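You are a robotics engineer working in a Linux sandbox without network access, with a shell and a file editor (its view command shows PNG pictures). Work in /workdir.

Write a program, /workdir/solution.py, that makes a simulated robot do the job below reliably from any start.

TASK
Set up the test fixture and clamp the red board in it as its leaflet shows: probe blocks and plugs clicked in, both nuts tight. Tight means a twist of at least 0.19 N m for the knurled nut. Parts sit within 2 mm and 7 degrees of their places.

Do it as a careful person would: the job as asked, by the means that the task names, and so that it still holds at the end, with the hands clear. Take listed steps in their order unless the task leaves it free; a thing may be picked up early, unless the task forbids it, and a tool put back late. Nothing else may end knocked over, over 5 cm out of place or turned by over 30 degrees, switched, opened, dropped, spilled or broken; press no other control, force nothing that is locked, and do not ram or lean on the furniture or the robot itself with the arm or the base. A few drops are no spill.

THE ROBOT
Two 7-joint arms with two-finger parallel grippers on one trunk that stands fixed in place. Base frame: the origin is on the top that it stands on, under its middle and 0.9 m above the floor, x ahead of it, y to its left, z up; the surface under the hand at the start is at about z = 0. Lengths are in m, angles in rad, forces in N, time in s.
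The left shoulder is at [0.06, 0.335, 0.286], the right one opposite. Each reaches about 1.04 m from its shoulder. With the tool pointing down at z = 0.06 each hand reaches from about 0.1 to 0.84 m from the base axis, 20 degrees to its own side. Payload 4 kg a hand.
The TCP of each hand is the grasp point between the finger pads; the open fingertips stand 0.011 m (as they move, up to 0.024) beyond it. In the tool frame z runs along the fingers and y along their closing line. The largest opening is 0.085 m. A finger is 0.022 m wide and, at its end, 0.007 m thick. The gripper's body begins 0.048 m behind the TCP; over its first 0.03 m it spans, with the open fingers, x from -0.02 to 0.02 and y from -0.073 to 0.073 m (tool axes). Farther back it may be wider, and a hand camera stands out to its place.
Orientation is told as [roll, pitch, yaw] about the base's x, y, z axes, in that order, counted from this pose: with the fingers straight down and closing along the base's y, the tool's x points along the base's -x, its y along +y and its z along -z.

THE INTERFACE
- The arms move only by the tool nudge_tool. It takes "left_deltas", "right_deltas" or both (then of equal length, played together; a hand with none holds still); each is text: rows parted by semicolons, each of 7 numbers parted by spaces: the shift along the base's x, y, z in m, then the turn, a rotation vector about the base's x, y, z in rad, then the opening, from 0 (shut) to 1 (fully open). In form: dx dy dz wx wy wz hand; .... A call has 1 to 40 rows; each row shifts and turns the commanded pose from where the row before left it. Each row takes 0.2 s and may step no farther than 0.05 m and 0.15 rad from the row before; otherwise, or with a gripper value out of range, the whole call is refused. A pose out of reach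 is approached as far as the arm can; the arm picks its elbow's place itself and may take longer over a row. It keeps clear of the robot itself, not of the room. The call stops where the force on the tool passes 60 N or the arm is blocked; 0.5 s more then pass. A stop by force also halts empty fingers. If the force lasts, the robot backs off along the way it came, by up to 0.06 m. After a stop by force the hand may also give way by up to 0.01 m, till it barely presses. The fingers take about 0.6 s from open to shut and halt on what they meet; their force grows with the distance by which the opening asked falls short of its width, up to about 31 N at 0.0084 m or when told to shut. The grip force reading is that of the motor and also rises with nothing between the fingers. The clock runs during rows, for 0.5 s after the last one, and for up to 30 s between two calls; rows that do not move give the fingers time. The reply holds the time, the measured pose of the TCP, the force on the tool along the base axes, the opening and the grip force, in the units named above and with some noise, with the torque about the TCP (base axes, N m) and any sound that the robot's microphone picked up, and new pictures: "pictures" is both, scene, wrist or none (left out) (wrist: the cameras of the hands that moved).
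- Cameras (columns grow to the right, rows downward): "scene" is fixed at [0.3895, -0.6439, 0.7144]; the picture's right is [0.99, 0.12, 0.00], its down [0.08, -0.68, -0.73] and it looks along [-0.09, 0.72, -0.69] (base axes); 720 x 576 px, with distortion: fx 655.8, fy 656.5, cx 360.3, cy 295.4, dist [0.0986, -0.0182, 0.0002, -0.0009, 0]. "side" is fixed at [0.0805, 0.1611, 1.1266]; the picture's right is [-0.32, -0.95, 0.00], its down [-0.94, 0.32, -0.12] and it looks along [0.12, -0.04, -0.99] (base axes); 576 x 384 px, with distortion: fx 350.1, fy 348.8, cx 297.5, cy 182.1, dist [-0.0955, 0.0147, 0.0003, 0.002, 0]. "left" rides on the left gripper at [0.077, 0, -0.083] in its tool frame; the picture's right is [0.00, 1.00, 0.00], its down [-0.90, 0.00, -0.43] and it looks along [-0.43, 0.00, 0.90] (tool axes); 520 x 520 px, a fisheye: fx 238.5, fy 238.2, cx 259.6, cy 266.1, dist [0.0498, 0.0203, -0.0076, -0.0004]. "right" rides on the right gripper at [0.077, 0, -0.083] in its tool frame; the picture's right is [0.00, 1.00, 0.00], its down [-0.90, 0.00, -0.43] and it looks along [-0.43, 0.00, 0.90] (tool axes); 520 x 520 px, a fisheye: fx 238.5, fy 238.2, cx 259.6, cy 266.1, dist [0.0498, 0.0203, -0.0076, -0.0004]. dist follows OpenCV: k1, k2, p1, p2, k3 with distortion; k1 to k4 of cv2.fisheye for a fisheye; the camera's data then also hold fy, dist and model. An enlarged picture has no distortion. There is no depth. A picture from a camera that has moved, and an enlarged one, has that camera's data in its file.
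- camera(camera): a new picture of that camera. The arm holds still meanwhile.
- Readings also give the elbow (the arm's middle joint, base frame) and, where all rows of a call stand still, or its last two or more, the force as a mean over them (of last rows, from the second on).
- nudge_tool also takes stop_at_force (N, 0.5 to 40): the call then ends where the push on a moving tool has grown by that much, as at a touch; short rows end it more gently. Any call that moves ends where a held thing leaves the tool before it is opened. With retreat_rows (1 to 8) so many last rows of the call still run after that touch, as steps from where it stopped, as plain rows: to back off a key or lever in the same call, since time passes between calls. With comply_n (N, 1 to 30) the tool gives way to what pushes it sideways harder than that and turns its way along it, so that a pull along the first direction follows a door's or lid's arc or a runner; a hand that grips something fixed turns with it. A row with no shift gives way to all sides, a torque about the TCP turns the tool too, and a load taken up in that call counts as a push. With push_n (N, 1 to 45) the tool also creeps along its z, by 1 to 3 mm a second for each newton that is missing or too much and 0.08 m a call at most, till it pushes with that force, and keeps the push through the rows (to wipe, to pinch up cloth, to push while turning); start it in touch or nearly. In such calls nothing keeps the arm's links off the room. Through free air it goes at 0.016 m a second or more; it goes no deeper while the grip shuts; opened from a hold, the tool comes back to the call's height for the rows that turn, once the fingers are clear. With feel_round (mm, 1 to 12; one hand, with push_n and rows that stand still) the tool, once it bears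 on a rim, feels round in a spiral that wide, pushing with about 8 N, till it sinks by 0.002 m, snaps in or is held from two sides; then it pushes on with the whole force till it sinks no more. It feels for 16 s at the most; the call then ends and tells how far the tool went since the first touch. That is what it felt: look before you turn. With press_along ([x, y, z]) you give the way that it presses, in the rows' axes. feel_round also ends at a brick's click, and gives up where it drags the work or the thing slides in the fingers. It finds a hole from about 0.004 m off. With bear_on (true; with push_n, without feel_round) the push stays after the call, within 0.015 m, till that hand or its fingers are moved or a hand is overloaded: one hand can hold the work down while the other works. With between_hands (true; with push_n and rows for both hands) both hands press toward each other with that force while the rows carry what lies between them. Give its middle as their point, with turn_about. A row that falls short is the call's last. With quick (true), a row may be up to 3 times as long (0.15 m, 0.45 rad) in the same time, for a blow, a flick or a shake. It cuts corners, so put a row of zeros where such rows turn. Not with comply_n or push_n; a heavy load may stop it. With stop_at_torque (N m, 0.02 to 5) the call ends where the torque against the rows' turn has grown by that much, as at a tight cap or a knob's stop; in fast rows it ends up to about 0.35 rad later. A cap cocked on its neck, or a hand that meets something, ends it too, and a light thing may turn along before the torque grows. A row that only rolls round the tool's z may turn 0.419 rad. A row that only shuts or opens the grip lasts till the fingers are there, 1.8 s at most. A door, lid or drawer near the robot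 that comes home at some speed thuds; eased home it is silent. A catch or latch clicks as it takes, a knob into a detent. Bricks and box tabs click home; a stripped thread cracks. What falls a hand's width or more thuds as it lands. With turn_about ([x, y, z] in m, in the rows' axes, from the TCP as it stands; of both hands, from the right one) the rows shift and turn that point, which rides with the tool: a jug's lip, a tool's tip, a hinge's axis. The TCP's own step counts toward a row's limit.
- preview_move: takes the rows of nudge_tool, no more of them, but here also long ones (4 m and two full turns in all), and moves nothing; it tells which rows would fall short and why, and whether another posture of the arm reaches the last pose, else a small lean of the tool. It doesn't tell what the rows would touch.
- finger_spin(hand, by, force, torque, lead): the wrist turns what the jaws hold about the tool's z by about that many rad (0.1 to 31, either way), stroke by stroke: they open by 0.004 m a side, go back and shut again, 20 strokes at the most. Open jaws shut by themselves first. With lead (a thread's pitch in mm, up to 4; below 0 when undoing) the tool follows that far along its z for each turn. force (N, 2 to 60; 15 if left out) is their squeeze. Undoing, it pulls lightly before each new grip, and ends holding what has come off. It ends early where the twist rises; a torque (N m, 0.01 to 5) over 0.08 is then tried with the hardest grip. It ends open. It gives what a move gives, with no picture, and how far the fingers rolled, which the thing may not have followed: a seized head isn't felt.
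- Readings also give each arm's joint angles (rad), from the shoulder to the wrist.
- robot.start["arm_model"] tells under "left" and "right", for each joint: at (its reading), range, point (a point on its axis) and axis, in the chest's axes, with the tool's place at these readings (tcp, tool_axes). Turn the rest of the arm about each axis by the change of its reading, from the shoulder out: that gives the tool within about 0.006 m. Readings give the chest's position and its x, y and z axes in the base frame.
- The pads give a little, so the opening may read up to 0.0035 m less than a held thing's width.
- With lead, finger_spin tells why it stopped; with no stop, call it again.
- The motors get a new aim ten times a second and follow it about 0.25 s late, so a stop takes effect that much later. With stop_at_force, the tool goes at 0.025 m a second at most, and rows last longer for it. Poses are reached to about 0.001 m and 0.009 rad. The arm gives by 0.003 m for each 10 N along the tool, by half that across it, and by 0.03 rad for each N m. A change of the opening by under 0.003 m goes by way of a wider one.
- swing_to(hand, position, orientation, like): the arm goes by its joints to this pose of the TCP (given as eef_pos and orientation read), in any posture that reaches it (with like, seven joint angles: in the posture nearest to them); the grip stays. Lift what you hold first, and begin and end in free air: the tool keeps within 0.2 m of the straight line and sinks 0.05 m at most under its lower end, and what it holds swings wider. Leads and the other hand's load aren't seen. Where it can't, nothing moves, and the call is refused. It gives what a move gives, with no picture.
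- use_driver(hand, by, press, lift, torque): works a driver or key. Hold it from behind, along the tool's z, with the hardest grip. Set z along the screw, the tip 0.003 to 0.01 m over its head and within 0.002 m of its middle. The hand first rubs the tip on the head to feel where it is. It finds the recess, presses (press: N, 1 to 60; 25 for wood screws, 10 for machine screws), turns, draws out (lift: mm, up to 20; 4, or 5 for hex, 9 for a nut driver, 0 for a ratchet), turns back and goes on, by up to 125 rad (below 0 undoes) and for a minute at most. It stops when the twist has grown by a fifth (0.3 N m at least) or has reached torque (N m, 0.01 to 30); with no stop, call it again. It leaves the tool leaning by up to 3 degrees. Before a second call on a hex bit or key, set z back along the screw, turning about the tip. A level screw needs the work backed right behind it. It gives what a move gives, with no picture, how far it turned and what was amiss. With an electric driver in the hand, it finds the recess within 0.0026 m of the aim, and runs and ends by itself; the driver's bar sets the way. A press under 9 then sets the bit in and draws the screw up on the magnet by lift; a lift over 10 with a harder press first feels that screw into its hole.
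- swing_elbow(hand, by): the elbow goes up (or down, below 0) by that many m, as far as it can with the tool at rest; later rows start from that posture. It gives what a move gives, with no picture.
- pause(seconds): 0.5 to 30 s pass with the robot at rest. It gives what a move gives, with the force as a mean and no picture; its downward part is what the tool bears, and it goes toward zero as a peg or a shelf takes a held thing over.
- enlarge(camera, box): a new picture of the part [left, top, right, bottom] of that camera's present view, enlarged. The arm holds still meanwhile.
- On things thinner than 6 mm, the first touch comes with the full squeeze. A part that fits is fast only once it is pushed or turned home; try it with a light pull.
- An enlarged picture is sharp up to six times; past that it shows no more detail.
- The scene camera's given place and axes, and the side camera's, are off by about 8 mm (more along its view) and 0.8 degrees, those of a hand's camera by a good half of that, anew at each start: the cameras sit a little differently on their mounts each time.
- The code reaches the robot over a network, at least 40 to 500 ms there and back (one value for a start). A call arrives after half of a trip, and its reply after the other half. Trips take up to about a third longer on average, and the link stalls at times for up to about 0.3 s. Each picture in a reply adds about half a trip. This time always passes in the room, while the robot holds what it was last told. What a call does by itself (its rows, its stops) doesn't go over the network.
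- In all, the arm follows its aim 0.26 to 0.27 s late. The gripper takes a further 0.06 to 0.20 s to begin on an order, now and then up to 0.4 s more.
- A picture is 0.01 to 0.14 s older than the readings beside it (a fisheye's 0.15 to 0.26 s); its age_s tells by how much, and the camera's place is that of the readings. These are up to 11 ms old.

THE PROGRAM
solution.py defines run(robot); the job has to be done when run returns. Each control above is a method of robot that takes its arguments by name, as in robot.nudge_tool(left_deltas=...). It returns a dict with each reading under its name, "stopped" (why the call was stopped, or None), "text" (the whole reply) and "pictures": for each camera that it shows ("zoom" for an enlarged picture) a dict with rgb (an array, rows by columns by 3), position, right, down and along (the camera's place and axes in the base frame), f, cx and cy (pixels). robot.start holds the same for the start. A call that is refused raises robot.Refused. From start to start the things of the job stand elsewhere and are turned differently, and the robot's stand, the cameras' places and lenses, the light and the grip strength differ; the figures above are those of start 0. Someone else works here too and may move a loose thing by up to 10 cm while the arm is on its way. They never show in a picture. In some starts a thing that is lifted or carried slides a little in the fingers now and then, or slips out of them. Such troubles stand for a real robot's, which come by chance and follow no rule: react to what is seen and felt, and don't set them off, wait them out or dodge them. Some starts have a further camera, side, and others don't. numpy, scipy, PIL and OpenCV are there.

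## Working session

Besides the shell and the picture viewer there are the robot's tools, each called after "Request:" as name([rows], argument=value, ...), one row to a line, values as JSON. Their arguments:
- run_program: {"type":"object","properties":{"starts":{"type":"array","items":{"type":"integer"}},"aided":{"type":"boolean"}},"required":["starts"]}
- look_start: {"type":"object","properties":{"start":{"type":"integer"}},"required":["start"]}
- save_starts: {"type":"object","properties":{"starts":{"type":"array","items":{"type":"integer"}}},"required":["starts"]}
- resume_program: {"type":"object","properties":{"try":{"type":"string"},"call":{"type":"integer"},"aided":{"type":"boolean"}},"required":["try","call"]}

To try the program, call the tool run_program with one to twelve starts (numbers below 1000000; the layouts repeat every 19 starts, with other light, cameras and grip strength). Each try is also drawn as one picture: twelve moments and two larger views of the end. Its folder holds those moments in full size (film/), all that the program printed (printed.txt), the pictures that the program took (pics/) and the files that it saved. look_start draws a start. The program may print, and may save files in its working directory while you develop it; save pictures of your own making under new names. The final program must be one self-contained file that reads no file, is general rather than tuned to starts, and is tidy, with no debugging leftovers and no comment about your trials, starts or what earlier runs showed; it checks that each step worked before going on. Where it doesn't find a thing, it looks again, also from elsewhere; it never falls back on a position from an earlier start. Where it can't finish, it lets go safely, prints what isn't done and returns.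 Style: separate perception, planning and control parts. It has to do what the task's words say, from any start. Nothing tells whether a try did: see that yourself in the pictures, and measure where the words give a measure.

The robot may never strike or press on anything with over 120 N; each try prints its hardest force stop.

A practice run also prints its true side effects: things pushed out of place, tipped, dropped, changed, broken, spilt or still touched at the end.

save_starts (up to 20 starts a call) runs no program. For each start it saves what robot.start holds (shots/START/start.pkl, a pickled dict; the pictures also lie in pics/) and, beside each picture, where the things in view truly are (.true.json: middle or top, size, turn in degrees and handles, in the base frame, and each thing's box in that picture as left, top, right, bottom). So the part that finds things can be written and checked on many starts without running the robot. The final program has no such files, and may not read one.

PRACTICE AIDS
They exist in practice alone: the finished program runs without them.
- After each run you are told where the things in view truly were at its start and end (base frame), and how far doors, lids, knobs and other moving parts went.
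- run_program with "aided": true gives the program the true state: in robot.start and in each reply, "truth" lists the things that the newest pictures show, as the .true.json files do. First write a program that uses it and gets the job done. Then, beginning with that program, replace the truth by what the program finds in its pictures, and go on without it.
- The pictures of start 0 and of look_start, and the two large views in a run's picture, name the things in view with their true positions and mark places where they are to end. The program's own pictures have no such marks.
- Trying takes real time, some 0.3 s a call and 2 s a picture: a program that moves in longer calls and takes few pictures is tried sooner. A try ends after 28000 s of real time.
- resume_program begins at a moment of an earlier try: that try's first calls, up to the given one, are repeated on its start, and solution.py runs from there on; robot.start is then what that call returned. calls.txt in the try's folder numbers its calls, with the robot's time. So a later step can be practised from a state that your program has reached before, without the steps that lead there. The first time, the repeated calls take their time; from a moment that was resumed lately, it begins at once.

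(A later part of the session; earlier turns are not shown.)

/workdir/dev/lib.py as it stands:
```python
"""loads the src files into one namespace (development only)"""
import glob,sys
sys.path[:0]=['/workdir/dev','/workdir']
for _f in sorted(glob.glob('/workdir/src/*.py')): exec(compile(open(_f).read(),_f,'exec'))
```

```bash
cd /workdir && cat src/f_control.py
```

```text
# ======================================================================================================================
# Control: one hand, its fingers and its camera
# ======================================================================================================================

LIGHT_PUSH = 6
THREAD_PITCH, NUT_TWIST = 1, 0.3


class Trouble(Exception):
    """A step did not go as planned."""


class Hand:
    """One arm with its gripper and its camera.  held is the (shape, pose in the tool's frame) that it carries."""

    def __init__(self, robot, side):
        self.robot, self.side = robot, side
        first, second = robot.start["arm_model"][side]["point"][:2]
        self.arm = Arm(np.array(robot.start["chest position"]) + [first[0], first[1], second[2]])
        self.lens = View(robot.start["pictures"][side])
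        self.offset = (self.lens.given @ inverse(CAMERA))[:3, 3] - robot.start[f"{side}_eef_pos"]
        self.sounds = set()
        self.read(robot.start)
        self.mount, self.calibrated = np.eye(4), False
        self.opening, self.held, self.gripped = FULL_OPENING, None, 0.0

    def read(self, reply):
        rotation = Rotation.from_euler("xyz", reply[f"{self.side}_orientation"]).as_matrix() @ np.diag([-1, 1, -1])
        self.pose = frame(reply[f"{self.side}_eef_pos"] + self.offset, rotation)
        self.elbow = np.array(reply[f"{self.side}_elbow"])
        self.width = reply[f"{self.side}_grip_width"]
        self.report = reply["text"]
        self.sounds.update(*(re.findall(r"\w+", line) for line in self.report.splitlines() if "heard" in line))
        return reply

    def call(self, control, **arguments):
        try:
            return control(**arguments)
        except self.robot.Refused as refusal:
            raise Trouble(f"the robot refused a call ({refusal})") from refusal

    def balls(self):
        return hand_balls(self.width, self.held)

    def solids(self):
        return self.arm.solids(self.pose, self.elbow)

    def load(self):
        """What the hand carries, as a list of (shape, pose) pairs."""
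        return [(self.held[0], self.pose @ self.held[1])] if self.held else []

    def effort(self, goal):
        """How far the arm has to pan and the wrist to spin to come to the goal."""
        return np.abs(self.arm.state(goal) - self.arm.state(self.pose)) @ [2, 2, 2, 1, 1, 1]

    def play(self, poses, still=0, **options):
        """Moves through the poses, one row each, and then stands still for some rows.  Tells whether it got there."""
        steps = []
        for before, after in zip([self.pose, *poses], poses):
            distance, angle = gap(after, before)
            count = 1 + int(max(distance / ROW_SHIFT, angle / ROW_TURN) / 1.13)
            steps += [np.r_[(after - before)[:3, 3], turn_vector(after[:3, :3] @ before[:3, :3].T)] / count] * count
        rows = [" ".join(f"{v:.5f}" for v in (*step, self.opening / FULL_OPENING)) for step in steps + [np.zeros(6)] * still]
        for first in range(0, len(rows), 40):
            options[f"{self.side}_deltas"] = "; ".join(rows[first:first + 40])
            if self.read(self.call(self.robot.nudge_tool, **options))["stopped"] or "out of reach" in self.report:
                return False
        return True

    def line(self, goal, pace=ROW_SHIFT):
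        """Poses one row apart on the straight line to the goal."""
        shift, swing = goal[:3, 3] - self.pose[:3, 3], turn_vector(goal[:3, :3] @ self.pose[:3, :3].T)
        count = 1 + int(max(np.linalg.norm(shift) / pace, np.linalg.norm(swing) / ROW_TURN))
        return [frame(self.pose[:3, 3] + shift * k / count, turn(swing * k / count) @ self.pose[:3, :3])
                for k in range(1, count + 1)]

    def go(self, goal, pace=ROW_SHIFT, still=2, **options):
        return self.play(self.line(goal, pace), still, **options)

    def settle(self, goal, **options):
        """Goes slowly to the goal, and tries again where the joints' friction leaves it well off."""
        for _ in range(3):
            if not self.go(goal, 0.01, **options):
                return False
            distance, angle = gap(self.pose, goal)
            if distance < 1.6 * MM and angle < 0.012:
                break
        return True

    def grip(self, opening):
        self.opening = opening
        self.play([], still=1)

    def press(self, force, feel=None):
        """Pushes straight down with this force, feeling round for an opening within that many millimetres."""
        options = {"feel_round": feel} if feel else {}
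        self.play([], still=5, push_n=force, press_along=[0, 0, -1], **options)

    def holds(self, width):
        """Whether something about this wide is between the pads."""
        return "left the tool" not in self.report and abs(self.width - width) < 4.5 * MM

    def carries(self):
        return self.held is not None and self.holds(self.gripped)

    def check_hold(self):
        if not self.carries():
            raise Trouble("it slipped out of the fingers")

    def tug(self):
        """Pulls lightly on what the fingers hold, and tells whether it stays fast."""
        return not self.go(shifted(self.pose, 4 * MM * Z), 1 * MM, stop_at_force=3)

    def tighten(self, level):
        """Runs the held nut down its thread and tells whether it came to the wanted twist.  The fingers end open.

        The hand is kept over the stud, and no lower than the level at which the nut is home.
        """
        x, y, _ = self.pose[:3, 3]
        for _ in range(4):
            self.read(self.call(self.robot.finger_spin, hand=self.side, by=31, lead=THREAD_PITCH, torque=NUT_TWIST))
            self.opening = self.width
            if "twist" in self.report or "nothing" in self.report:
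                return "torque asked" in self.report
            upright = turn_onto(self.pose[:3, 2], -Z) @ self.pose[:3, :3]
            self.go(frame([x, y, max(self.pose[2, 3], level + 1 * MM)], upright), 0.01)
        return False

    def raise_elbow(self):
        """Brings the elbow back up, if it has swung aside."""
        short = self.arm.elbows(self.pose[None])[0, 2] - self.elbow[2]
        if short > 0.02:
            with contextlib.suppress(self.robot.Refused):
                self.read(self.robot.swing_elbow(hand=self.side, by=float(short)))

    def picture(self, box=None, cover=()):
        """A picture from the hand's camera, enlarged to the box if there is one."""
        if box is None:
            picture = self.call(self.robot.camera, camera=self.side)["pictures"][self.side]
        else:
            picture = self.call(self.robot.enlarge, camera=self.side, box=[int(v) for v in box])["pictures"]["zoom"]
        view = View(picture, self.mount, cover, self.lens.white)
        self.pose = view.given @ inverse(CAMERA)
        view.cover.append((fingers(self.width), self.pose))
        return view

    def pixels(self, points):
        self.lens.pose = self.pose @ CAMERA @ self.mount
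        return self.lens.project(points).clip(0, len(self.lens.rgb))

    def box(self, middle, half):
        middle = np.clip(middle, half, len(self.lens.rgb) - half)
        return (*(middle - half), *(middle + half))

    def look(self, points, cover=()):
        """An enlarged picture of the region that holds the points."""
        pixels, size = self.pixels(points), len(self.lens.rgb)
        half = np.clip(np.ptp(pixels, axis=0).max() / 2, size / 12, size / 2.5)
        return self.picture(self.box((pixels.min(0) + pixels.max(0)) / 2, half), cover)

    def tiles(self, points, cover=()):
        """Enlarged pictures that together show the points."""
        pixels = self.pixels(points)
        low, extent = pixels.min(0) - 8, np.ptp(pixels, axis=0) + 16
        counts = np.ceil(extent / 190)
        sizes = extent / counts
        return [self.picture(self.box(low + (cell + 0.5) * sizes, max(45, sizes.max() / 2 + 6)), cover)
                for cell in np.unique((pixels - low) // sizes, axis=0)]
```

```bash
cd /workdir && cat src/g_job.py
```

```text
# ======================================================================================================================
# The job
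# ======================================================================================================================

class Job:
    """Surveys the bench and fits the parts in the leaflet's order, checking each step."""

    GOES = 14

    def __init__(self, robot):
        self.hands = [Hand(robot, side) for side in ("left", "right")]
        self.busy, self.eyes = self.hands[1], []
        spotted = spot_fixture([hand.lens for hand in self.hands])
        if spotted.score < SURE:
            spotted = max(spotted, spot_fixture([View(robot.start["pictures"]["scene"])]), key=lambda fit: fit.score)
        self.world = World([hand.arm for hand in self.hands], spotted.pose)

    # ---- moving about

    def other(self, hand):
        return self.hands[hand is self.hands[0]]

    def travel(self, hand, goal):
        """Takes the hand to the goal by a clear route: the other arm makes way or, if it cannot, is gone round."""
        for round_other in (False, True):
            solids = self.world.solids(hand.arm) + (self.other(hand).solids() if round_other else [])
            way = hand.arm.route(hand.pose, goal, hand.balls(), solids)
            if way is not None and self.make_way(hand, way, 0.04) > 0.005:
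                break
        else:
            raise Trouble(f"there is no clear route for the {hand.side} hand")
        self.busy = hand
        if not hand.play(way, still=2):
            raise Trouble(f"the {hand.side} hand was stopped on its way")

    def make_way(self, busy, way, margin):
        """Parks the idle arm, unless it keeps the margin from the busy arm's way already.  Returns the clearance."""
        def clearance(solids):
            return min(margin + 0.04, 0.05 * busy.arm.room(way, balls, solids).min())

        idle, balls = self.other(busy), busy.balls()
        balls[:, 4] = 0.05
        present = clearance(idle.solids())
        if present < margin:
            now, solids = idle.arm.state(idle.pose), self.world.solids(idle.arm)
            pans = np.sign(idle.arm.shoulder[1]) * np.arange(-0.8, 1.6, 0.1)
            parks = idle.arm.aloft(pans, [0.41], [np.clip(now[5], -1.6, 1.6)])
            gains = np.array([clearance(idle.arm.solids(park)) for park in parks]) - present - 0.01 * np.abs(pans - now[0])
            gains -= idle.arm.cost(parks, idle.balls(), solids) / 50
            for k in np.argsort(-gains)[:(gains > 0.005).sum()]:
                route = idle.arm.route(idle.pose, parks[k], idle.balls(), solids + busy.solids())
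                if route is not None and idle.play(route):
                    break
        return clearance(idle.solids())

    # ---- looking round

    def scan(self, low, high):
        """Takes the hands high over the bench between two corners.  Yields each lookout's hand, wide view and tiles."""
        places, choices, body = Chart(low, high, 0.035).points().reshape(-1, 3), [], self.world.body()
        for hand in self.hands:
            pans = np.sign(hand.arm.shoulder[1]) * np.arange(-0.9, 1.6, 0.22)
            poses = hand.arm.aloft(pans, (0.41, 0.48), (-2.2, -1.5, -0.7, 0.7, 1.5, 2.2))
            choices += [(hand, pose) for pose in poses if abs(pose[1, 3] - self.world.middle[1, 3]) < 0.42]
        chosen = choose_lookouts(np.array([pose for _, pose in choices]), places, body, 3, self.eyes)
        while chosen:
            chosen.sort(key=lambda k: choices[k][0].effort(choices[k][1]) + 9 * (choices[k][0] is not self.busy))
            hand, pose = choices[chosen.pop(0)]
            hand.opening = FULL_OPENING
            self.eyes.append((pose @ CAMERA)[:3, 3])
            try:
                self.travel(hand, pose)
            except Trouble:
                continue
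            cover = body + self.other(hand).solids()
            wide = hand.picture(None, cover)
            wide.white = bench_white(wide.rgb)
            yield hand, wide, hand.tiles(places[sight(pose, places, body) > 0], cover)

    def survey(self):
        """Looks over the whole bench: finds the fixture, how the cameras sit, the furnishings and the parts."""
        for _ in range(3):
            world, shots, closeups = self.world, [], ([], [])
            for hand, wide, tiles in self.scan(*world.area):
                shots.append((hand, wide, tiles))
                closeups[self.hands.index(hand)].append(hand.look(around(FIXTURE, world.fixture, 0.02), wide.cover))
            mounts, world.fixture, count = calibrate(closeups, world.fixture)
            if count >= 2:
                break
            self.world = World(world.arms, spot_fixture([wide for _, wide, _ in shots]).pose)
        else:
            raise Trouble("the fixture was not found")
        for hand, mount in zip(self.hands, mounts):
            hand.mount = mount
        for hand, wide, tiles in shots:
            for view in (wide, *tiles):
                view.pose = view.given @ hand.mount
        world.furnishings = find_furnishings([wide for _, wide, _ in shots], world.middle, world.fixture)
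        self.find_parts(shots, *world.area)

    def find_parts(self, shots, low, high):
        world, chart = self.world, Chart(low, high, 0.7 * MM)
        views = [overhead(wide, tiles, chart) for _, wide, tiles in shots]
        search = Search(views, chart, world.body() + world.furnishings + world.things(), world.doubts)
        world.note(search.find(world.lost()))

    def search(self, part):
        """Looks for a lost part: first round the place where it was, then ever farther from there."""
        low, high = self.world.area
        part.searches += 1
        if part.place is not None and part.searches < 3:
            low, high = (np.clip(part.place + a * 0.15 * part.searches, low, high) for a in SIDES)
        shots = list(self.scan(low, high))
        if shots:
            self.find_parts(shots, low, high)
        if part.pose is None:
            raise Trouble("it was not found")

    def view_fixture(self, hand, distance, taken=()):
        """A view of the fixture from this distance, and from another side than the poses that were taken before."""
        world, hand.opening = self.world, FULL_OPENING
        poses, costs = viewpoints(hand.arm, apply(world.fixture, 0.03 * Z), distance, world.solids(hand.arm))
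        costs += 0.1 * np.abs(hand.arm.joints(poses)[1][:, 4] - hand.arm.joints(hand.pose[None])[1][0, 4])
        costs -= [min([1.1] + [gap(pose, before)[1] for before in taken]) for pose in poses]
        for k in np.argsort(costs)[:4]:
            try:
                self.travel(hand, poses[k])
            except Trouble:
                continue
            return hand.look(around(FIXTURE, world.fixture, 0.01), world.known_parts())
        raise Trouble(f"the {hand.side} hand cannot look at the fixture")

    def calibrate(self, hand):
        """Looks at the fixture from several sides, to learn exactly how the hand's camera sits on its mount."""
        views, taken = [], []
        for distance in (0.33, 0.24, 0.3, 0.24, 0.27):
            views.append(self.view_fixture(hand, distance, taken))
            taken.append(hand.pose)
        mounts, fixture, count = calibrate([views], self.world.fixture)
        if count < 4:
            self.find_fixture(hand)
            raise Trouble("the fixture is not where it was")
        hand.mount, hand.calibrated, self.world.fixture = mounts[0], True, fixture

    def find_fixture(self, hand):
        """Looks down from high up for a fixture that may have been moved."""
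        world = self.world
        self.travel(hand, shifted(hand.pose, max(0, 0.22 - hand.pose[2, 3]) * Z))
        pose = sought([hand.picture()], FIXTURE, world.fixture, grid(0.13, 0.006), 0.006, np.arange(-12, 13) * 0.05)
        fit = fit_fixture([hand.look(around(FIXTURE, pose, 0.02), hand.load())], pose, 0.01)
        if fit.score > (LIKELY + SURE) / 2:
            world.fixture = levelled(fit.pose)

    # ---- the steps for one part

    def inspect(self, hand, part, transfer, margin):
        """Views of a part with this margin, from beside and then from above its grip."""
        world, hover = self.world, shifted(transfer.pick, HOVER * Z)
        hand.opening, views = transfer.grip.opening, []
        ways = np.array([turn(Z * k * np.pi / 6) @ X for k in range(12)])
        asides = np.array([shifted(hover, 0.02 * Z + 0.07 * way) for way in ways])
        costs = hand.arm.cost(asides, hand_balls(hand.opening), world.solids(hand.arm)) + (ways @ hover[:3, 0]).clip(0)
        best = costs.argmin()
        for pose in (asides[best] if np.isfinite(costs[best]) else shifted(hover, 0.05 * Z), hover):
            self.travel(hand, pose)
            views.append(hand.look(around(part.kind.shape, part.pose, margin), world.known_parts(part) + world.furnishings))
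        return views

    def measure(self, part, views):
        """Notes how a part lies in the views."""
        world = self.world
        fit = confirm([view.behind(FIXTURE, world.fixture) for view in views], *part.sort, part.pose)
        if fit.score < 0.36:
            world.doubt(part)
            raise Trouble("it is not where it was")
        part.pose, part.searches = fit.pose, 0

    def follow_fixture(self, views):
        """Notes where the fixture stands in close views, and tells whether they show it."""
        seen = fit_fixture(views, self.world.fixture, 0.01)
        if seen.score > LIKELY:
            self.world.fixture = levelled(seen.pose)
        return seen.score > LIKELY

    def sits(self, part, views):
        """Whether the views show the part in its seat."""
        world = self.world
        self.follow_fixture([view.behind(part.kind.shape, world.seat(part)) for view in views])
        fit = fit_seated([view.behind(FIXTURE, world.fixture) for view in views], part.kind, world.seat(part))
        beside, _, angle = part.misfit(inverse(world.fixture) @ fit.pose)
        return fit.score > 0.42 and beside < 1.8 * MM and angle < 0.07

    def take(self, hand, part, grip):
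        """Comes down on a part and grips it."""
        pick = part.pose @ grip.tool
        hand.go(shifted(pick, 0.025 * Z), 0.02)
        if not hand.settle(pick, stop_at_force=6) and gap(hand.pose, pick)[0] > 3 * MM:
            raise Trouble("the fingers met something")
        hand.grip(0)
        if not hand.holds(grip.width):
            raise Trouble("the fingers missed it")
        in_hand = shifted(inverse(grip.tool), apply(inverse(hand.pose), pick[:3, 3]) * [1, 0, 1])
        hand.held, hand.gripped = (part.kind.shape, in_hand), grip.width
        part.pose, part.fast = None, False

    def aim(self, hand, part, goal):
        """The tool's pose in which the held part is at the goal, which is given in the fixture's frame; or None."""
        world, [(shape, expected)] = self.world, hand.load()
        wide = hand.look(around(shape, world.seat(part), 0.06), world.known_parts() + hand.load())
        if not self.follow_fixture([wide]):
            self.find_fixture(hand)
            return None
        close = hand.look(around(shape, expected, 0.012), world.things())
        held = fit_held(close, part.kind, hand.pose @ hand.held[1], hand.pose)
        if held.score < LIKELY:
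            raise Trouble("it is not seen between the fingers")
        hand.held = shape, inverse(hand.pose) @ held.pose
        return world.fixture @ goal @ inverse(hand.held[1])

    def drive(self, hand, part, level, feel):
        """Pushes the held part down, feeling round if it does not go straight in.  The hand is at the level when the
        part is home.  Tells whether it went in as far as a push takes it."""
        def height():
            return (hand.pose[2, 3] - level) / MM - kind.thread

        kind = part.kind
        hand.sounds.clear()
        hand.press(LIGHT_PUSH)
        hand.press(kind.push, feel if height() > 2 else None)
        sunk = height() < min((kind.entry - kind.thread) / 2, 5)
        if not kind.clicks:
            return sunk
        if sunk and "snap" not in hand.sounds:
            hand.press(1.4 * kind.push)
        return "snap" in hand.sounds or sunk and hand.tug()

    def insert(self, hand, part, transfer):
        """Carries the held part over its seat and pushes it in.  Returns the hand's level for the part being home."""
        world, short = self.world, transfer.grip.short
        goal, entry = shifted(inverse(world.fixture) @ transfer.goal, short * Z), part.kind.entry * MM - short
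        for feel in (3, 4, 5):
            self.travel(hand, shifted(world.fixture @ goal @ inverse(hand.held[1]), (entry + STANDOFF) * Z))
            hand.check_hold()
            home = self.aim(hand, part, goal)
            if home is not None:
                hand.settle(shifted(home, (entry + 3 * MM) * Z), stop_at_force=LIGHT_PUSH)
                hand.check_hold()
                if self.drive(hand, part, home[2, 3], feel):
                    return home[2, 3]
                hand.check_hold()
                hand.go(frame([*hand.pose[:2, 3], home[2, 3] + entry + STANDOFF], hand.pose[:3, :3]), 0.01)
        raise Trouble("it does not go in")

    def let_go(self, hand, part):
        """Opens the fingers and lifts the hand clear."""
        part.pose, hand.held = hand.pose @ hand.held[1], None
        hand.grip(max(hand.opening, hand.gripped + PLAY_TO_LEAVE))
        hand.go(shifted(hand.pose, 0.04 * Z), 0.02)
        hand.raise_elbow()

    def lay_down(self, hand, part, goal):
        """Carries the held part to a goal on the bench."""
        place = goal @ inverse(hand.held[1])
        self.travel(hand, shifted(place, 0.03 * Z))
        hand.check_hold()
        hand.go(shifted(place, 8 * MM * Z), 0.01)
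        hand.press(2)
        self.let_go(hand, part)

    def seat(self, hand, part, transfer, level):
        """Seats the held part and checks it.  A level is given if it stands in its seat already."""
        world = self.world
        if level is None or not self.drive(hand, part, level, 2):
            level = self.insert(hand, part, transfer)
        part.fast = hand.tighten(level) if part.kind.thread else not transfer.grip.short
        self.let_go(hand, part)
        if "pop" in hand.sounds:
            world.loosen(part)
        if part.fast:
            view = hand.look(around(part.kind.shape, world.seat(part), 0.04), world.known_parts(part))
            part.seated = self.sits(part, [view])

    def approach(self, hand, part, transfer):
        """Brings the hand over a part and looks at it closely.  A part that is fast may then prove to be seated."""
        world = self.world
        self.make_way(hand, np.array([transfer.pick, transfer.goal @ transfer.grip.tool]), 0.1)
        at_seat = length_of((part.pose - world.seat(part))[:3, 3]) < 0.015
        views = self.inspect(hand, part, transfer, 0.04 if at_seat else 0.015)
        part.seated = at_seat and self.sits(part, views) and part.fast
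        if not part.seated:
            self.measure(part, views)
            beside, above, angle = world.misfit(part)
            part.seated = part.fast and max(beside, above) < 2 * MM and angle < 0.1

    def fit(self, part):
        """One go at a part: it is seated, or laid down for a better grip, or found to lie otherwise than thought."""
        world = self.world
        if part.pose is None:
            self.search(part)
        transfer = world.plan(part, self.busy.arm)
        if transfer is None:
            world.doubt(part)
            raise Trouble("there is no way to grip it")
        hand, grip = self.hands[world.arms.index(transfer.arm)], transfer.grip
        if not hand.calibrated:
            return self.calibrate(hand)
        part.failed_grips.append((hand.arm, transfer.pick))
        self.approach(hand, part, transfer)
        distance, angle = gap(transfer.pick, part.pose @ grip.tool)
        if part.seated or distance > 5 * MM or angle > 0.15:
            part.failed_grips.pop()
            return
        in_place, above = world.in_place(part), world.misfit(part)[1]
        self.take(hand, part, grip)
        part.failed_grips.pop()
        if transfer.seating:
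            self.seat(hand, part, transfer, hand.pose[2, 3] - above if in_place else None)
        else:
            self.lay_down(hand, part, transfer.goal)

    def recover(self, part):
        """After a trouble, lays down what a hand still holds and lifts the hand clear."""
        hand, world = self.busy, self.world
        for spot in world.spots(part):
            if hand.carries():
                with contextlib.suppress(Trouble):
                    self.lay_down(hand, part, part.kind.shape.resting(hand.load()[0][1][:3, :3], *spot))
        if hand.carries():
            hand.go(shifted(hand.pose, -hand.pose[2, 3] * Z), 0.01, stop_at_force=3)
            self.let_go(hand, part)
        if hand.held:
            world.lose(part, hand.pose[:3, 3])
            hand.held = None
        if hand.opening == 0:
            hand.grip(min(hand.width + 0.015, FULL_OPENING))
        if hand.pose[2, 3] < 0.14:
            hand.go(shifted(hand.pose, 0.05 * Z), 0.02)
        hand.raise_elbow()

    def work(self):
        """Fits the parts in their order.  Raises Trouble if one of them cannot be fitted."""
        reasons = {}
        while part := next((part for part in self.world.parts if not part.seated), None):
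            if part.goes == self.GOES:
                raise Trouble(f"{part.name}: {reasons.get(part, 'it is not seen in its seat')}")
            part.goes += 1
            try:
                self.fit(part)
            except Trouble as trouble:
                reasons[part] = trouble
                self.recover(part)

    def withdraw(self):
        """Takes both hands up and clear of the work."""
        for hand in self.hands:
            if hand.pose[2, 3] < 0.2:
                with contextlib.suppress(Trouble):
                    self.travel(hand, shifted(hand.pose, (0.24 - hand.pose[2, 3]) * Z))


def run(robot):
    job = Job(robot)
    try:
        job.survey()
        job.work()
    except Trouble as trouble:
        print(f"Stopped ({trouble}).")
    job.withdraw()
    left = [part.name for part in job.world.parts if not part.seated]
    print(f"Not done: {', '.join(left)}." if left else "Done: the board is clamped in the fixture.")
```

```bash
cd /workdir; ls dev runs; cat dev/hooks.py; cat dev/plan_test.py
```

```text
dev:
__pycache__
a.png
all0.pkl
cal0.py
cal1.py
dims.py
ed.py
exp_probe.py
hooks.py
hooks_now.py
hooks_truth0.py
kept.py
lib.py
plan_test.py
prep
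sheet.py
show.py
svy.py
t1.py
t10.py
t11.py
t12.py
t13.py
t14.py
t15.py
t16.py
t2.py
t3.py
t4.py
t5.py
t6.py
t7.py
t8.py
t9.py
undef.py
xlib.py

runs:
002_start0
003_start0
003_start1
003_start10
003_start19
003_start2
003_start3
004_start0
005_start0
006_start0
007_start0
008_start0
009_start0
010_start0
011_start0
012_start3
013_start0
013_start10
013_start6
013_start8
014_start1
014_start16
014_start2
014_start3
014_start4
014_start5
014_start7
014_start9
015_start11
015_start12
015_start13
015_start14
015_start15
015_start17
015_start18
016_start0
016_start3
016_start6
016_start9
017_start20
017_start27
017_start33
017_start34
018_start27
019_start27
"""development hooks, exec'd after the program: logging, overlays, checkpoints, truth-based survey"""
import time,pickle,re,sys,os,json,traceback
sys.path[:0]=['/workdir/dev','/workdir']
np.set_printoptions(precision=2,suppress=True,linewidth=170)
_out=open('out.txt','w',buffering=1); _t0=time.time(); _S={'n':0,'t':0,'k':0}
def log(*a): print(f"[{_S['n']} {_S['t']:.0f}s]",*a,file=_out)
def mm(v): return np.round(np.asarray(v)*1000,1)
def dpose(a,b): return f"{mm(a[:3,3]-b[:3,3])} {np.round(np.degrees(turn_vector(a[:3,:3]@b[:3,:3].T)),1)}"
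_plain=re.compile(r"^(t|(left|right)_(eef_pos|orientation|contact_force|torque|grip_width|gripper_force|joint angles|elbow|mean force)|chest \w+|(left|right) joints allow.*):")
class Spy:
    def __init__(s,r): s.r=r; s.start=r.start; s.Refused=r.Refused; s.truth=r.start.get('truth')
    def __getattr__(s,name):
        f=getattr(s.r,name)
        def call(**kw):
            _S['n']+=1
            r=f(**kw); _S['t']=r.get('t',_S['t'])
            if r.get('truth'): s.truth=r['truth']
            if name not in('enlarge','camera'):
                side=kw.get('hand') or ('left' if 'left_deltas' in kw else 'right')
                extra=[l for l in r['text'].split('\n') if not _plain.match(l)]
                o={k:v for k,v in kw.items() if 'deltas' not in k}
                if VERBOSE or extra or r['stopped']:
                    n=kw.get(side+'_deltas','').count(';')+1
                    log('   ',name[:6],side[0],n,o or '',mm(r.get(side+'_eef_pos',0)),'F',r.get(side+'_contact_force'),'w',r.get(side+'_grip_width'),*( [r.get(side+'_joint angles')] if n>6 or extra else []),' | '.join(extra).replace('; the commanded pose is now the measured one',''))
            return r
        return call
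def overlay(tag,views,shape,pose):
    for v in views:
        im=np.clip((v.rgb/255.)**0.7*270,0,255).astype(np.uint8)
        for u in Outline(v,shape,pose).pixels: cv2.circle(im,(int(u[0]*16),int(u[1]*16)),14,(0,255,0),-1,cv2.LINE_AA,4)
        _S['k']+=1; cv2.imwrite(f"o{_S['k']:03d}_{tag}.jpg",im[...,::-1])
def wrap(owner,name,after=None,before=None):
    f=owner[name] if isinstance(owner,dict) else getattr(owner,name)
    def g(*a,**k):
        if before: before(*a,**k)
        r=f(*a,**k)
        if after: after(r,*a,**k)
        return r
    if isinstance(owner,dict): owner[name]=g
    else: setattr(owner,name,g)
G=globals()
exec(open('/workdir/dev/hooks_now.py').read())
from svy import *
import sys
from multiprocessing import Pool
def one(s):
    w=world_of(s); line=[]; t0=time.time(); busy=None
    for p in w.parts:
        if p.pose is None: line.append(p.name+' LOST'); continue
        txt=''
        for k in range(4):
            tr=w.plan(p,busy)
            if tr is None: txt+=f"NONE{mm(p.pose[:2,3]).astype(int)}"; break
            busy=tr.arm; txt+=f"{'lr'[w.arms.index(tr.arm)]}{tr.cost:.1f}/{np.degrees(np.arccos(-tr.grip.tool[2,2])):.0f}"+('w' if tr.grip.width>0.0262 else '')+('' if tr.seating else '>')
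            p.pose=tr.goal
            if tr.seating: break
        p.pose=w.seat(p); p.seated=True
        if '>' in txt or 'NONE' in txt or tr.cost>1.2: line.append(KNAME[p.kind]+':'+txt)
    print(s,' '.join(line),f'{time.time()-t0:.0f}s',flush=True)
with Pool(2) as P: P.map(one,list(map(int,sys.argv[1:])),1)
```

```bash
cd /workdir && cat dev/hooks_now.py; cat dev/svy.py; cat dev/exp_probe.py; cat dev/show.py; cat dev/ed.py
```

```text
VERBOSE=False
KINDS={'plug':PLUG,'nut':NUT,'pin':PIN,'plate':PLATE,'block':BLOCK,'board':BOARD,'sleeve':SLEEVE,'post':POST}
KNAME={v:k for k,v in KINDS.items()}
FURN=[LEAFLET,BIN,SPOOL,LARGE_TRAY,SMALL_TRAY,LEAFLET_STAND,BENCH]
def pack(v):
    return dict(given=v.given,pose=v.pose,focal=v.focal,centre=v.centre,fisheye=v.fisheye,white=v.white,png=cv2.imencode('.png',v.rgb)[1],
                cover=[(s.boxes,s.rounds,p) for s,p in v.cover])
def keep(tag,views,**kw):
    _S['k']+=1; pickle.dump(dict(views=[pack(v) for v in views],n=_S['n'],truth=_S['spy'].truth,**kw),open(f"v{_S['k']:03d}_{tag}.pkl",'wb')); return f"v{_S['k']:03d}"
def r2(x): return round(float(x),2)
def true_of(kind,pose):
    T=_S['spy'].truth
    if not T: return ''
    T=T['things'] if isinstance(T,dict) else T
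    h=apply(pose,kind.shape.hull); m=apply(pose,kind.shape.middle)
    t=min(T,key=lambda t:np.linalg.norm(t['centre']-m)); d=mm(t['centre']-m)
    return f"true{d} t{t['tilt']}" if np.linalg.norm(d)<25 else 'true?'
wrap(G,'calibrate',lambda r,groups,f:log('calib',[(mm(m[:3,3]),mm(turn_vector(m[:3,:3]))) for m in r[0]],dpose(r[1],f),'n',r[2]))
def _conf(r,views,kind,colour,pose):
    log('  confirm',keep('confirm',views,kind=KNAME[kind],colour=colour,pose=pose,fit=r.pose),r2(r.score),dpose(r.pose,pose),'at',mm(apply(r.pose,kind.shape.middle)),'tilt',round(np.degrees(tilt(r.pose))),true_of(kind,r.pose))
wrap(G,'confirm',_conf)
def _held(r,view,kind,pose,tool):
    log('  held',keep('held',[view],kind=KNAME[kind],pose=pose,tool=tool,fit=r.pose),r2(r.score),r.count,dpose(inverse(tool)@r.pose,inverse(tool)@pose),true_of(kind,r.pose))
wrap(G,'fit_held',_held)
def _fix(r,views,pose,reach):
    log('  fixture',keep('fixture',views,pose=pose,fit=r.pose),r2(r.score),r.count,dpose(r.pose,pose))
wrap(G,'fit_fixture',_fix)
def _seated(r,views,kind,seat):
    log('  seated?',keep('seated',views,kind=KNAME[kind],pose=seat,fit=r.pose),r2(r.score),r.count,dpose(r.pose,seat),true_of(kind,seat))
wrap(G,'fit_seated',_seated)
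def _plan(r,world,part,busy):
    if r is None: return log('PLAN',part.name,None)
    log('PLAN',part.name,'LR'[world.arms.index(r.arm)],'seat' if r.seating else 'STAGE',r2(r.cost),'lean',round(np.degrees(np.arccos(-r.pick[2,2]))),round(np.degrees(np.arccos(-(r.goal@r.grip.tool)[2,2]))),'w',mm(r.grip.width),'short',mm(r.grip.short),f'real {time.time()-_t0:.0f}')
wrap(World,'plan',_plan)
def _drive0(job,hand,part,level,feel): _S['d0']=hand.pose; _S['h']=[]
wrap(Hand,'press',lambda r,hand,force,feel=None:_S.setdefault('h',[]).append(hand.pose[2,3]))
wrap(Job,'drive',lambda r,job,hand,part,level,feel:log('  drive',r,'heights',mm(np.array([_S['d0'][2,3]]+_S['h'])-level),'moved',dpose(hand.pose,_S['d0'])),_drive0)
wrap(Job,'take',lambda r,job,hand,part,grip:log('  took w',mm(hand.width),'of',mm(grip.width),mm((hand.held[1]-inverse(grip.tool))[:3,3])))
wrap(World,'note',lambda r,world,s:log('NOTE',' '.join(f"{x.sort[1]}-{KNAME[x.sort[0]]}:{r2(x.belief)}" for x in s if x.belief<0.5 or len(s)<5),'n',len(s),'lost',[p.name for p in world.lost()]))
_tinit=Trouble.__init__
def _trouble(self,*a): _tinit(self,*a); log('TROUBLE',*a)
Trouble.__init__=_trouble
def checkpoint(job,part):
    w=job.world
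    d=dict(fixture=w.fixture,middle=w.middle,area=w.area,doubts=w.doubts,eyes=job.eyes,busy=job.hands.index(job.busy),
           furn=[(FURN.index(s),p) for s,p in w.furnishings],parts=[{k:getattr(p,k) for k in('pose','place','fast','seated','searches')} for p in w.parts],
           hands=[{k:getattr(h,k) for k in('mount','calibrated','opening','gripped','pose','elbow','width')} for h in job.hands])
    pickle.dump(d,open(f"ck{_S['n']}.pkl",'wb'))
wrap(Job,'fit',lambda r,job,part:log('SEATED' if part.seated else 'again',part.name),checkpoint)
NUT_TEST=True
def _after_work(r,job):
    w=job.world
    checkpoint(job,None)
    for part in [p for p in w.parts if p.kind is NUT]*NUT_TEST:
        part.pose=w.seat(part); part.failed_grips=[]; tr=w.plan(part,job.busy.arm); hand=job.hands[w.arms.index(tr.arm)]
        job.make_way(hand,np.array([tr.pick]),0.1); job.sits(part,job.inspect(hand,part,tr,0.04)); part.pose=w.seat(part)
        job.take(hand,part,tr.grip); log('NUT TEST',part.name)
        hand.read(hand.robot.finger_spin(hand=hand.side,by=3,lead=1,torque=0.22)); hand.opening=hand.width
        job.let_go(hand,part)
wrap(Job,'work',_after_work)
def _last_look(r,job):
    try: job.view_fixture(job.busy,0.3)
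    except Trouble: pass
wrap(Job,'withdraw',_last_look)
_run=run
def run(robot):
    spy=_S['spy']=Spy(robot)
    try:
        if RESUME:
            folder=os.path.dirname(RESUME); ck=pickle.load(open(RESUME,'rb')); _S['n']=int(re.findall(r'ck(\d+)',RESUME)[0])
            spy.start=pickle.load(open(folder+'/start.pkl','rb')); pickle.dump(spy.start,open('start.pkl','wb'))
            def survey(job):
                w=job.world; r=spy.pause(seconds=0.5)
                w.fixture,w.middle,w.area,w.doubts,job.eyes,job.busy=ck['fixture'],ck['middle'],ck['area'],ck['doubts'],ck['eyes'],job.hands[ck['busy']]
                w.furnishings=[(FURN[k],p) for k,p in ck['furn']]
                for p,d in zip(w.parts,ck['parts']): p.__dict__.update(d)
                for h,d in zip(job.hands,ck['hands']): h.__dict__.update(d); h.read(r)
            Job.survey=survey
        else: pickle.dump(dict(robot.start),open('start.pkl','wb'))
        _run(spy)
    except Exception: log(traceback.format_exc()); print('EXCEPTION')
    log('END',f'real {time.time()-_t0:.0f}')
"""loads collected survey pictures (development only)"""
from lib import *
import pickle,glob,time
from tr import truth
np.set_printoptions(precision=2,suppress=True,linewidth=200)
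def mm(v): return np.round(np.asarray(v)*1000,1)
def dpose(a,b): return f"{mm(a[:3,3]-b[:3,3])} {np.round(np.degrees(turn_vector(a[:3,:3]@b[:3,:3].T)),1)}"
def unpack(d):
    g=d['given']; pic=dict(position=g[:3,3],right=g[:3,0],down=g[:3,1],along=g[:3,2],f=d['focal'][0],fy=d['focal'][1],cx=d['centre'][0],cy=d['centre'][1],rgb=cv2.imdecode(d['png'],1))
    if d['fisheye'] is not None: pic.update(model='fisheye',dist=d['fisheye'])
    return View(pic,cover=[(Shape(boxes=b/MM,rounds=r/MM,pitch=50),p) for b,r,p in d['cover']],white=d['white'])
def load(s):
    d=pickle.load(open(sorted(glob.glob(f'/workdir/runs/*_start{s}/survey.pkl'))[-1],'rb'))
    d['shots']=[(side,unpack(w),[unpack(t) for t in ts],unpack(f)) for side,w,ts,f in d['shots']]
    return d
def true_fixture(s):
    F=[t for t in truth(s%19) if 'fixture' in t['name']][0]; return frame([*F['centre'][:2],0],turn(Z*np.radians(F['yaw'])))
def prepared(s):
    import os
    f=f'/workdir/dev/prep/{s}.pkl'; d=load(s)
    if not os.path.exists(f):
        os.makedirs('/workdir/dev/prep',exist_ok=True)
        pickle.dump(calibrate([[x[3] for x in d['shots'] if x[0]==side] for side in('left','right')],d['fixture']),open(f,'wb'))
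    mounts,d['fixture'],d['n']=pickle.load(open(f,'rb')); d['mounts']=mounts
    for side,w,ts,f in d['shots']:
        for v in (w,*ts,f): v.pose=v.given@mounts[side=='right']
    for x in d['shots']: x[1].white=bench_white(x[1].rgb)
    d['area']=WORK_AREA+d['fixture'][1,3]*Y
    return d
KN={'plug':PLUG,'nut':NUT,'pin':PIN,'plate':PLATE,'block':BLOCK,'board':BOARD,'sleeve':SLEEVE,'post':POST}
def overheads(d): d['chart']=Chart(*d['area'],0.7*MM); return [overhead(x[1],x[2],d['chart']) for x in d['shots']]
KNAME={v:k for k,v in KN.items()}
def body_of(d): return [(MAST,np.eye(4))]+[(OTHER_BASE,frame(sh*[1,1,0])) for sh in d['shoulders']]
def judge(s,sightings):
    T=[t for t in truth(s%19) if 'fixture' not in t['name']]; out=[]; low=(9,''); plug=False
    for score,kind,colour,pose in sightings:
        m=apply(pose,kind.shape.middle); c=[t for t in T if np.linalg.norm(m[:2]-t['centre'][:2])<0.012]
        ok=c and KN[c[0]['name'].split()[-1]] is kind
        if ok:
            t=c[0]; T.remove(t); e=mm(m-t['centre']); dy=(np.degrees(heading(pose[:3,0]))-t['yaw']+180/kind.yaws)%(360/kind.yaws)-180/kind.yaws if not kind.round else 0
            odd=np.abs(e).max()>3.2 or abs(dy)>4 or abs(np.degrees(tilt(pose))-t['tilt'])>5; low=min(low,(round(float(score),2),KNAME[kind]))
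            if odd: out.append(f"{KNAME[kind]} {score:.2f} [{e} yaw{dy:.0f} tilt {np.degrees(tilt(pose)):.0f}/{t['tilt']}]")
        elif kind is PLUG and colour=='white' and not plug: plug=True; out.append(f"wplug {score:.2f} {mm(m).astype(int)[:2]}")
        elif score>0.38 or c: out.append(f"<{KNAME[kind]} {score:.2f} {mm(m).astype(int)} t{np.degrees(tilt(pose)):.0f}{' is '+c[0]['name'] if c else ''}>")
    return f"{s} low {low} "+'; '.join(out)+(f" | MISSED {[(t['name'],t['centre']) for t in T]}" if T else '')
def tpose(th):
    kind=KN[th['name'].split()[-1]]; R=turn(Z*np.radians(th['yaw']))
    if th['tilt']>60: R=R@ON_SIDE[0]
    return kind,kind.shape.resting(R,*th['centre'][:2],th['foot_top_z'][0])
def crop(v,shape,pose,half=40,draw=True,k=3):
    c=v.project(apply(pose,shape.middle)); im=cv2.getRectSubPix(v.rgb,(2*half,2*half),tuple(map(float,c))); im=cv2.resize(im,None,fx=k,fy=k,interpolation=cv2.INTER_CUBIC)
    im=np.clip(im*(200/v.white),0,255).astype(np.uint8)
    if draw:
        for u in Outline(v,shape,pose).pixels: q=(u-c+half)*k-.5; cv2.circle(im,(int(q[0]*16),int(q[1]*16)),12,(0,255,0),-1,cv2.LINE_AA,4)
    return im
SH=[LEAFLET,BIN,SPOOL,LARGE_TRAY,SMALL_TRAY]
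def world_of(s,d=None,parts=True):
    d=d or prepared(s); w=World([Arm(sh) for sh in d['shoulders']],d['fixture']); w.furnishings=[(SH[k],p) for k,p in pickle.load(open(f'/workdir/dev/prep/clutter{s}.pkl','rb'))]
    w.furnishings+=[(LEAFLET_STAND,p) for sh,p in w.furnishings if sh is LEAFLET]
    if parts:
        for p,q in zip(w.parts,pickle.load(open(f'/workdir/dev/prep/found{s}.pkl','rb'))): p.pose=q
    return w
def rows_to(hand, poses, opening):
    return "; ".join(" ".join(f"{v:.5f}" for v in (*(b-a)[:3,3], *turn_vector(b[:3,:3]@a[:3,:3].T), opening)) for a,b in zip([hand.pose,*poses],poses))
def run(robot):
    spy=_S['spy']=Spy(robot); job=Job(spy); w=job.world; w.furnishings=[]; L,R=job.hands; res=[]
    def pose(base,phi,r,z,lean,spin,side=0):
        out=turn(Z*phi)@X
        return frame(np.array(base)+r*out+z*Z, turn(np.cross(Z,out)*lean)@turn(out*side)@turn(Z*(phi+spin))@TOOL_DOWN)
    def probe(hand,base,phi,z,lean,spin,side=0,near=0.04):
        P=lambda r:pose(base,phi,r,z,lean,spin,side)
        ok=[r for r in np.arange(near,0.221,0.01) if hand.arm.strain(np.array([P(r)]))[0]<0.95]
        if len(ok)<6 or max(ok)<0.14: return
        a,b=P(max(ok)),P(min(ok))
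        way=list(hand.arm.path([hand.arm.state(hand.pose),hand.arm.state(shifted(a,(0.15-z)*Z))]))
        way=way[3::4]+[way[-1],a,b]
        try: t=robot.preview_move(**{hand.side+'_deltas':rows_to(hand,way,0.3)})['text']
        except robot.Refused as e: t='REFUSED '+str(e)
        res.append(dict(side=hand.side,base=base,phi=phi,z=z,lean=lean,spin=spin,near=min(ok),n=len(way),text=t,a=a,b=b))
        pickle.dump(res,open('probe.pkl','wb'))
    job.travel(L,L.arm.aloft([1.3],[0.41],[0.])[0]); job.travel(R,R.arm.aloft([0.6],[0.41],[0.])[0])
    for phi,lean,spin in itertools.product((-1.5,-1.0,-0.5,0,0.6),np.radians([0,20,40]),np.radians([0,45,90])): probe(R,(0,0,0),phi,0.035,lean,spin,near=0.02)
    for phi,lean,spin,side in itertools.product((-1.0,0,0.8,1.6),np.radians([40,55]),np.radians([30,90]),(0,0.4)): probe(R,(0.06,-0.33,0),phi,0.035,lean,spin,side)
    job.travel(R,R.arm.aloft([-1.0],[0.41],[0.])[0]); job.travel(L,L.arm.aloft([0.],[0.41],[0.])[0])
    for phi,lean,spin in itertools.product((1.5,1.0,0.5),np.radians([0,20,40]),np.radians([0,90])): probe(L,(0,0,0),phi,0.035,lean,spin,near=0.02)
    for phi,lean,spin,side in itertools.product((0.2,1.0),np.radians([35,55]),np.radians([-45,20,45]),(-0.5,0,0.5)): probe(L,(0.06,0.33,0),phi,0.035,lean,spin,side)
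    log('n',len(res))
"""compact view of a try's log: show.py <folder glob> [from call] [to call] | odd"""
import sys,re,glob
def tidy(l):
    l=l.replace('array','').replace('-0. ','0 ').replace(' 0. ',' 0 ')
    l=re.sub(r"\{'push_n': ([\d.]+), 'press_along': \[0, 0, -1\](?:, 'feel_round': (\d))?\}",r'push\1 f\2',l)
    l=re.sub(r"\{'hand': '\w+', ",'{',l)
    if '-j' not in sys.argv: l=re.sub(r"\[(-?[\d.]+, ){6}-?[\d.]+\] ",'',l)
    l=re.sub(r"the (left|right) tool went since the first touch",'went',l).replace('it sank and bears again, or is held from two sides','SANK').replace('stopped in row','row').replace('nudge_ ','')
    l=re.sub(r' +',' ',l).replace('[ ','[').replace(' ]',']')
    return l.strip()[:330]
args=[a for a in sys.argv[1:] if a!='-j']
for f in sorted(glob.glob(f'/workdir/runs/{args[0]}/out.txt')):
    print('==',f.split('/')[-2]); L=open(f).read().splitlines()
    if len(args)>1 and args[1]=='odd':
        for i,l in enumerate(L):
            if re.search(r'TROUBLE|\] again|drive False|STAGE|None|Trace|Error|thud|left the tool|reach|END|crack',l) and not (i and 'calib' in L[i-1]): print(tidy(l)[:170])
    elif len(args)>1 and not args[1].isdigit():
        for l in L:
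            if re.search(args[1],l): print(tidy(l))
    else:
        a,b=(int(x) for x in (args[1:]+[0,99999][len(args)-1:])[:2])
        for l in L:
            m=re.match(r'\[(\d+) ',l)
            if not m or a<=int(m[1])<=b: print(tidy(l))
def sub(f,a,b,n=1):
    f='/workdir/src/'+f if '/' not in f else f
    s=open(f).read(); assert s.count(a)==n,(f,a,s.count(a)); open(f,'w').write(s.replace(a,b))
def block(f,start,end,new):
    """replaces from the line that begins with start up to (not including) the one that begins with end"""
    f='/workdir/src/'+f; s=open(f).read(); assert s.count(start)==1,(start,s.count(start)); i=s.index(start); j=s.index(end,i+1) if end else len(s)
    open(f,'w').write(s[:i]+new+s[j:])
```

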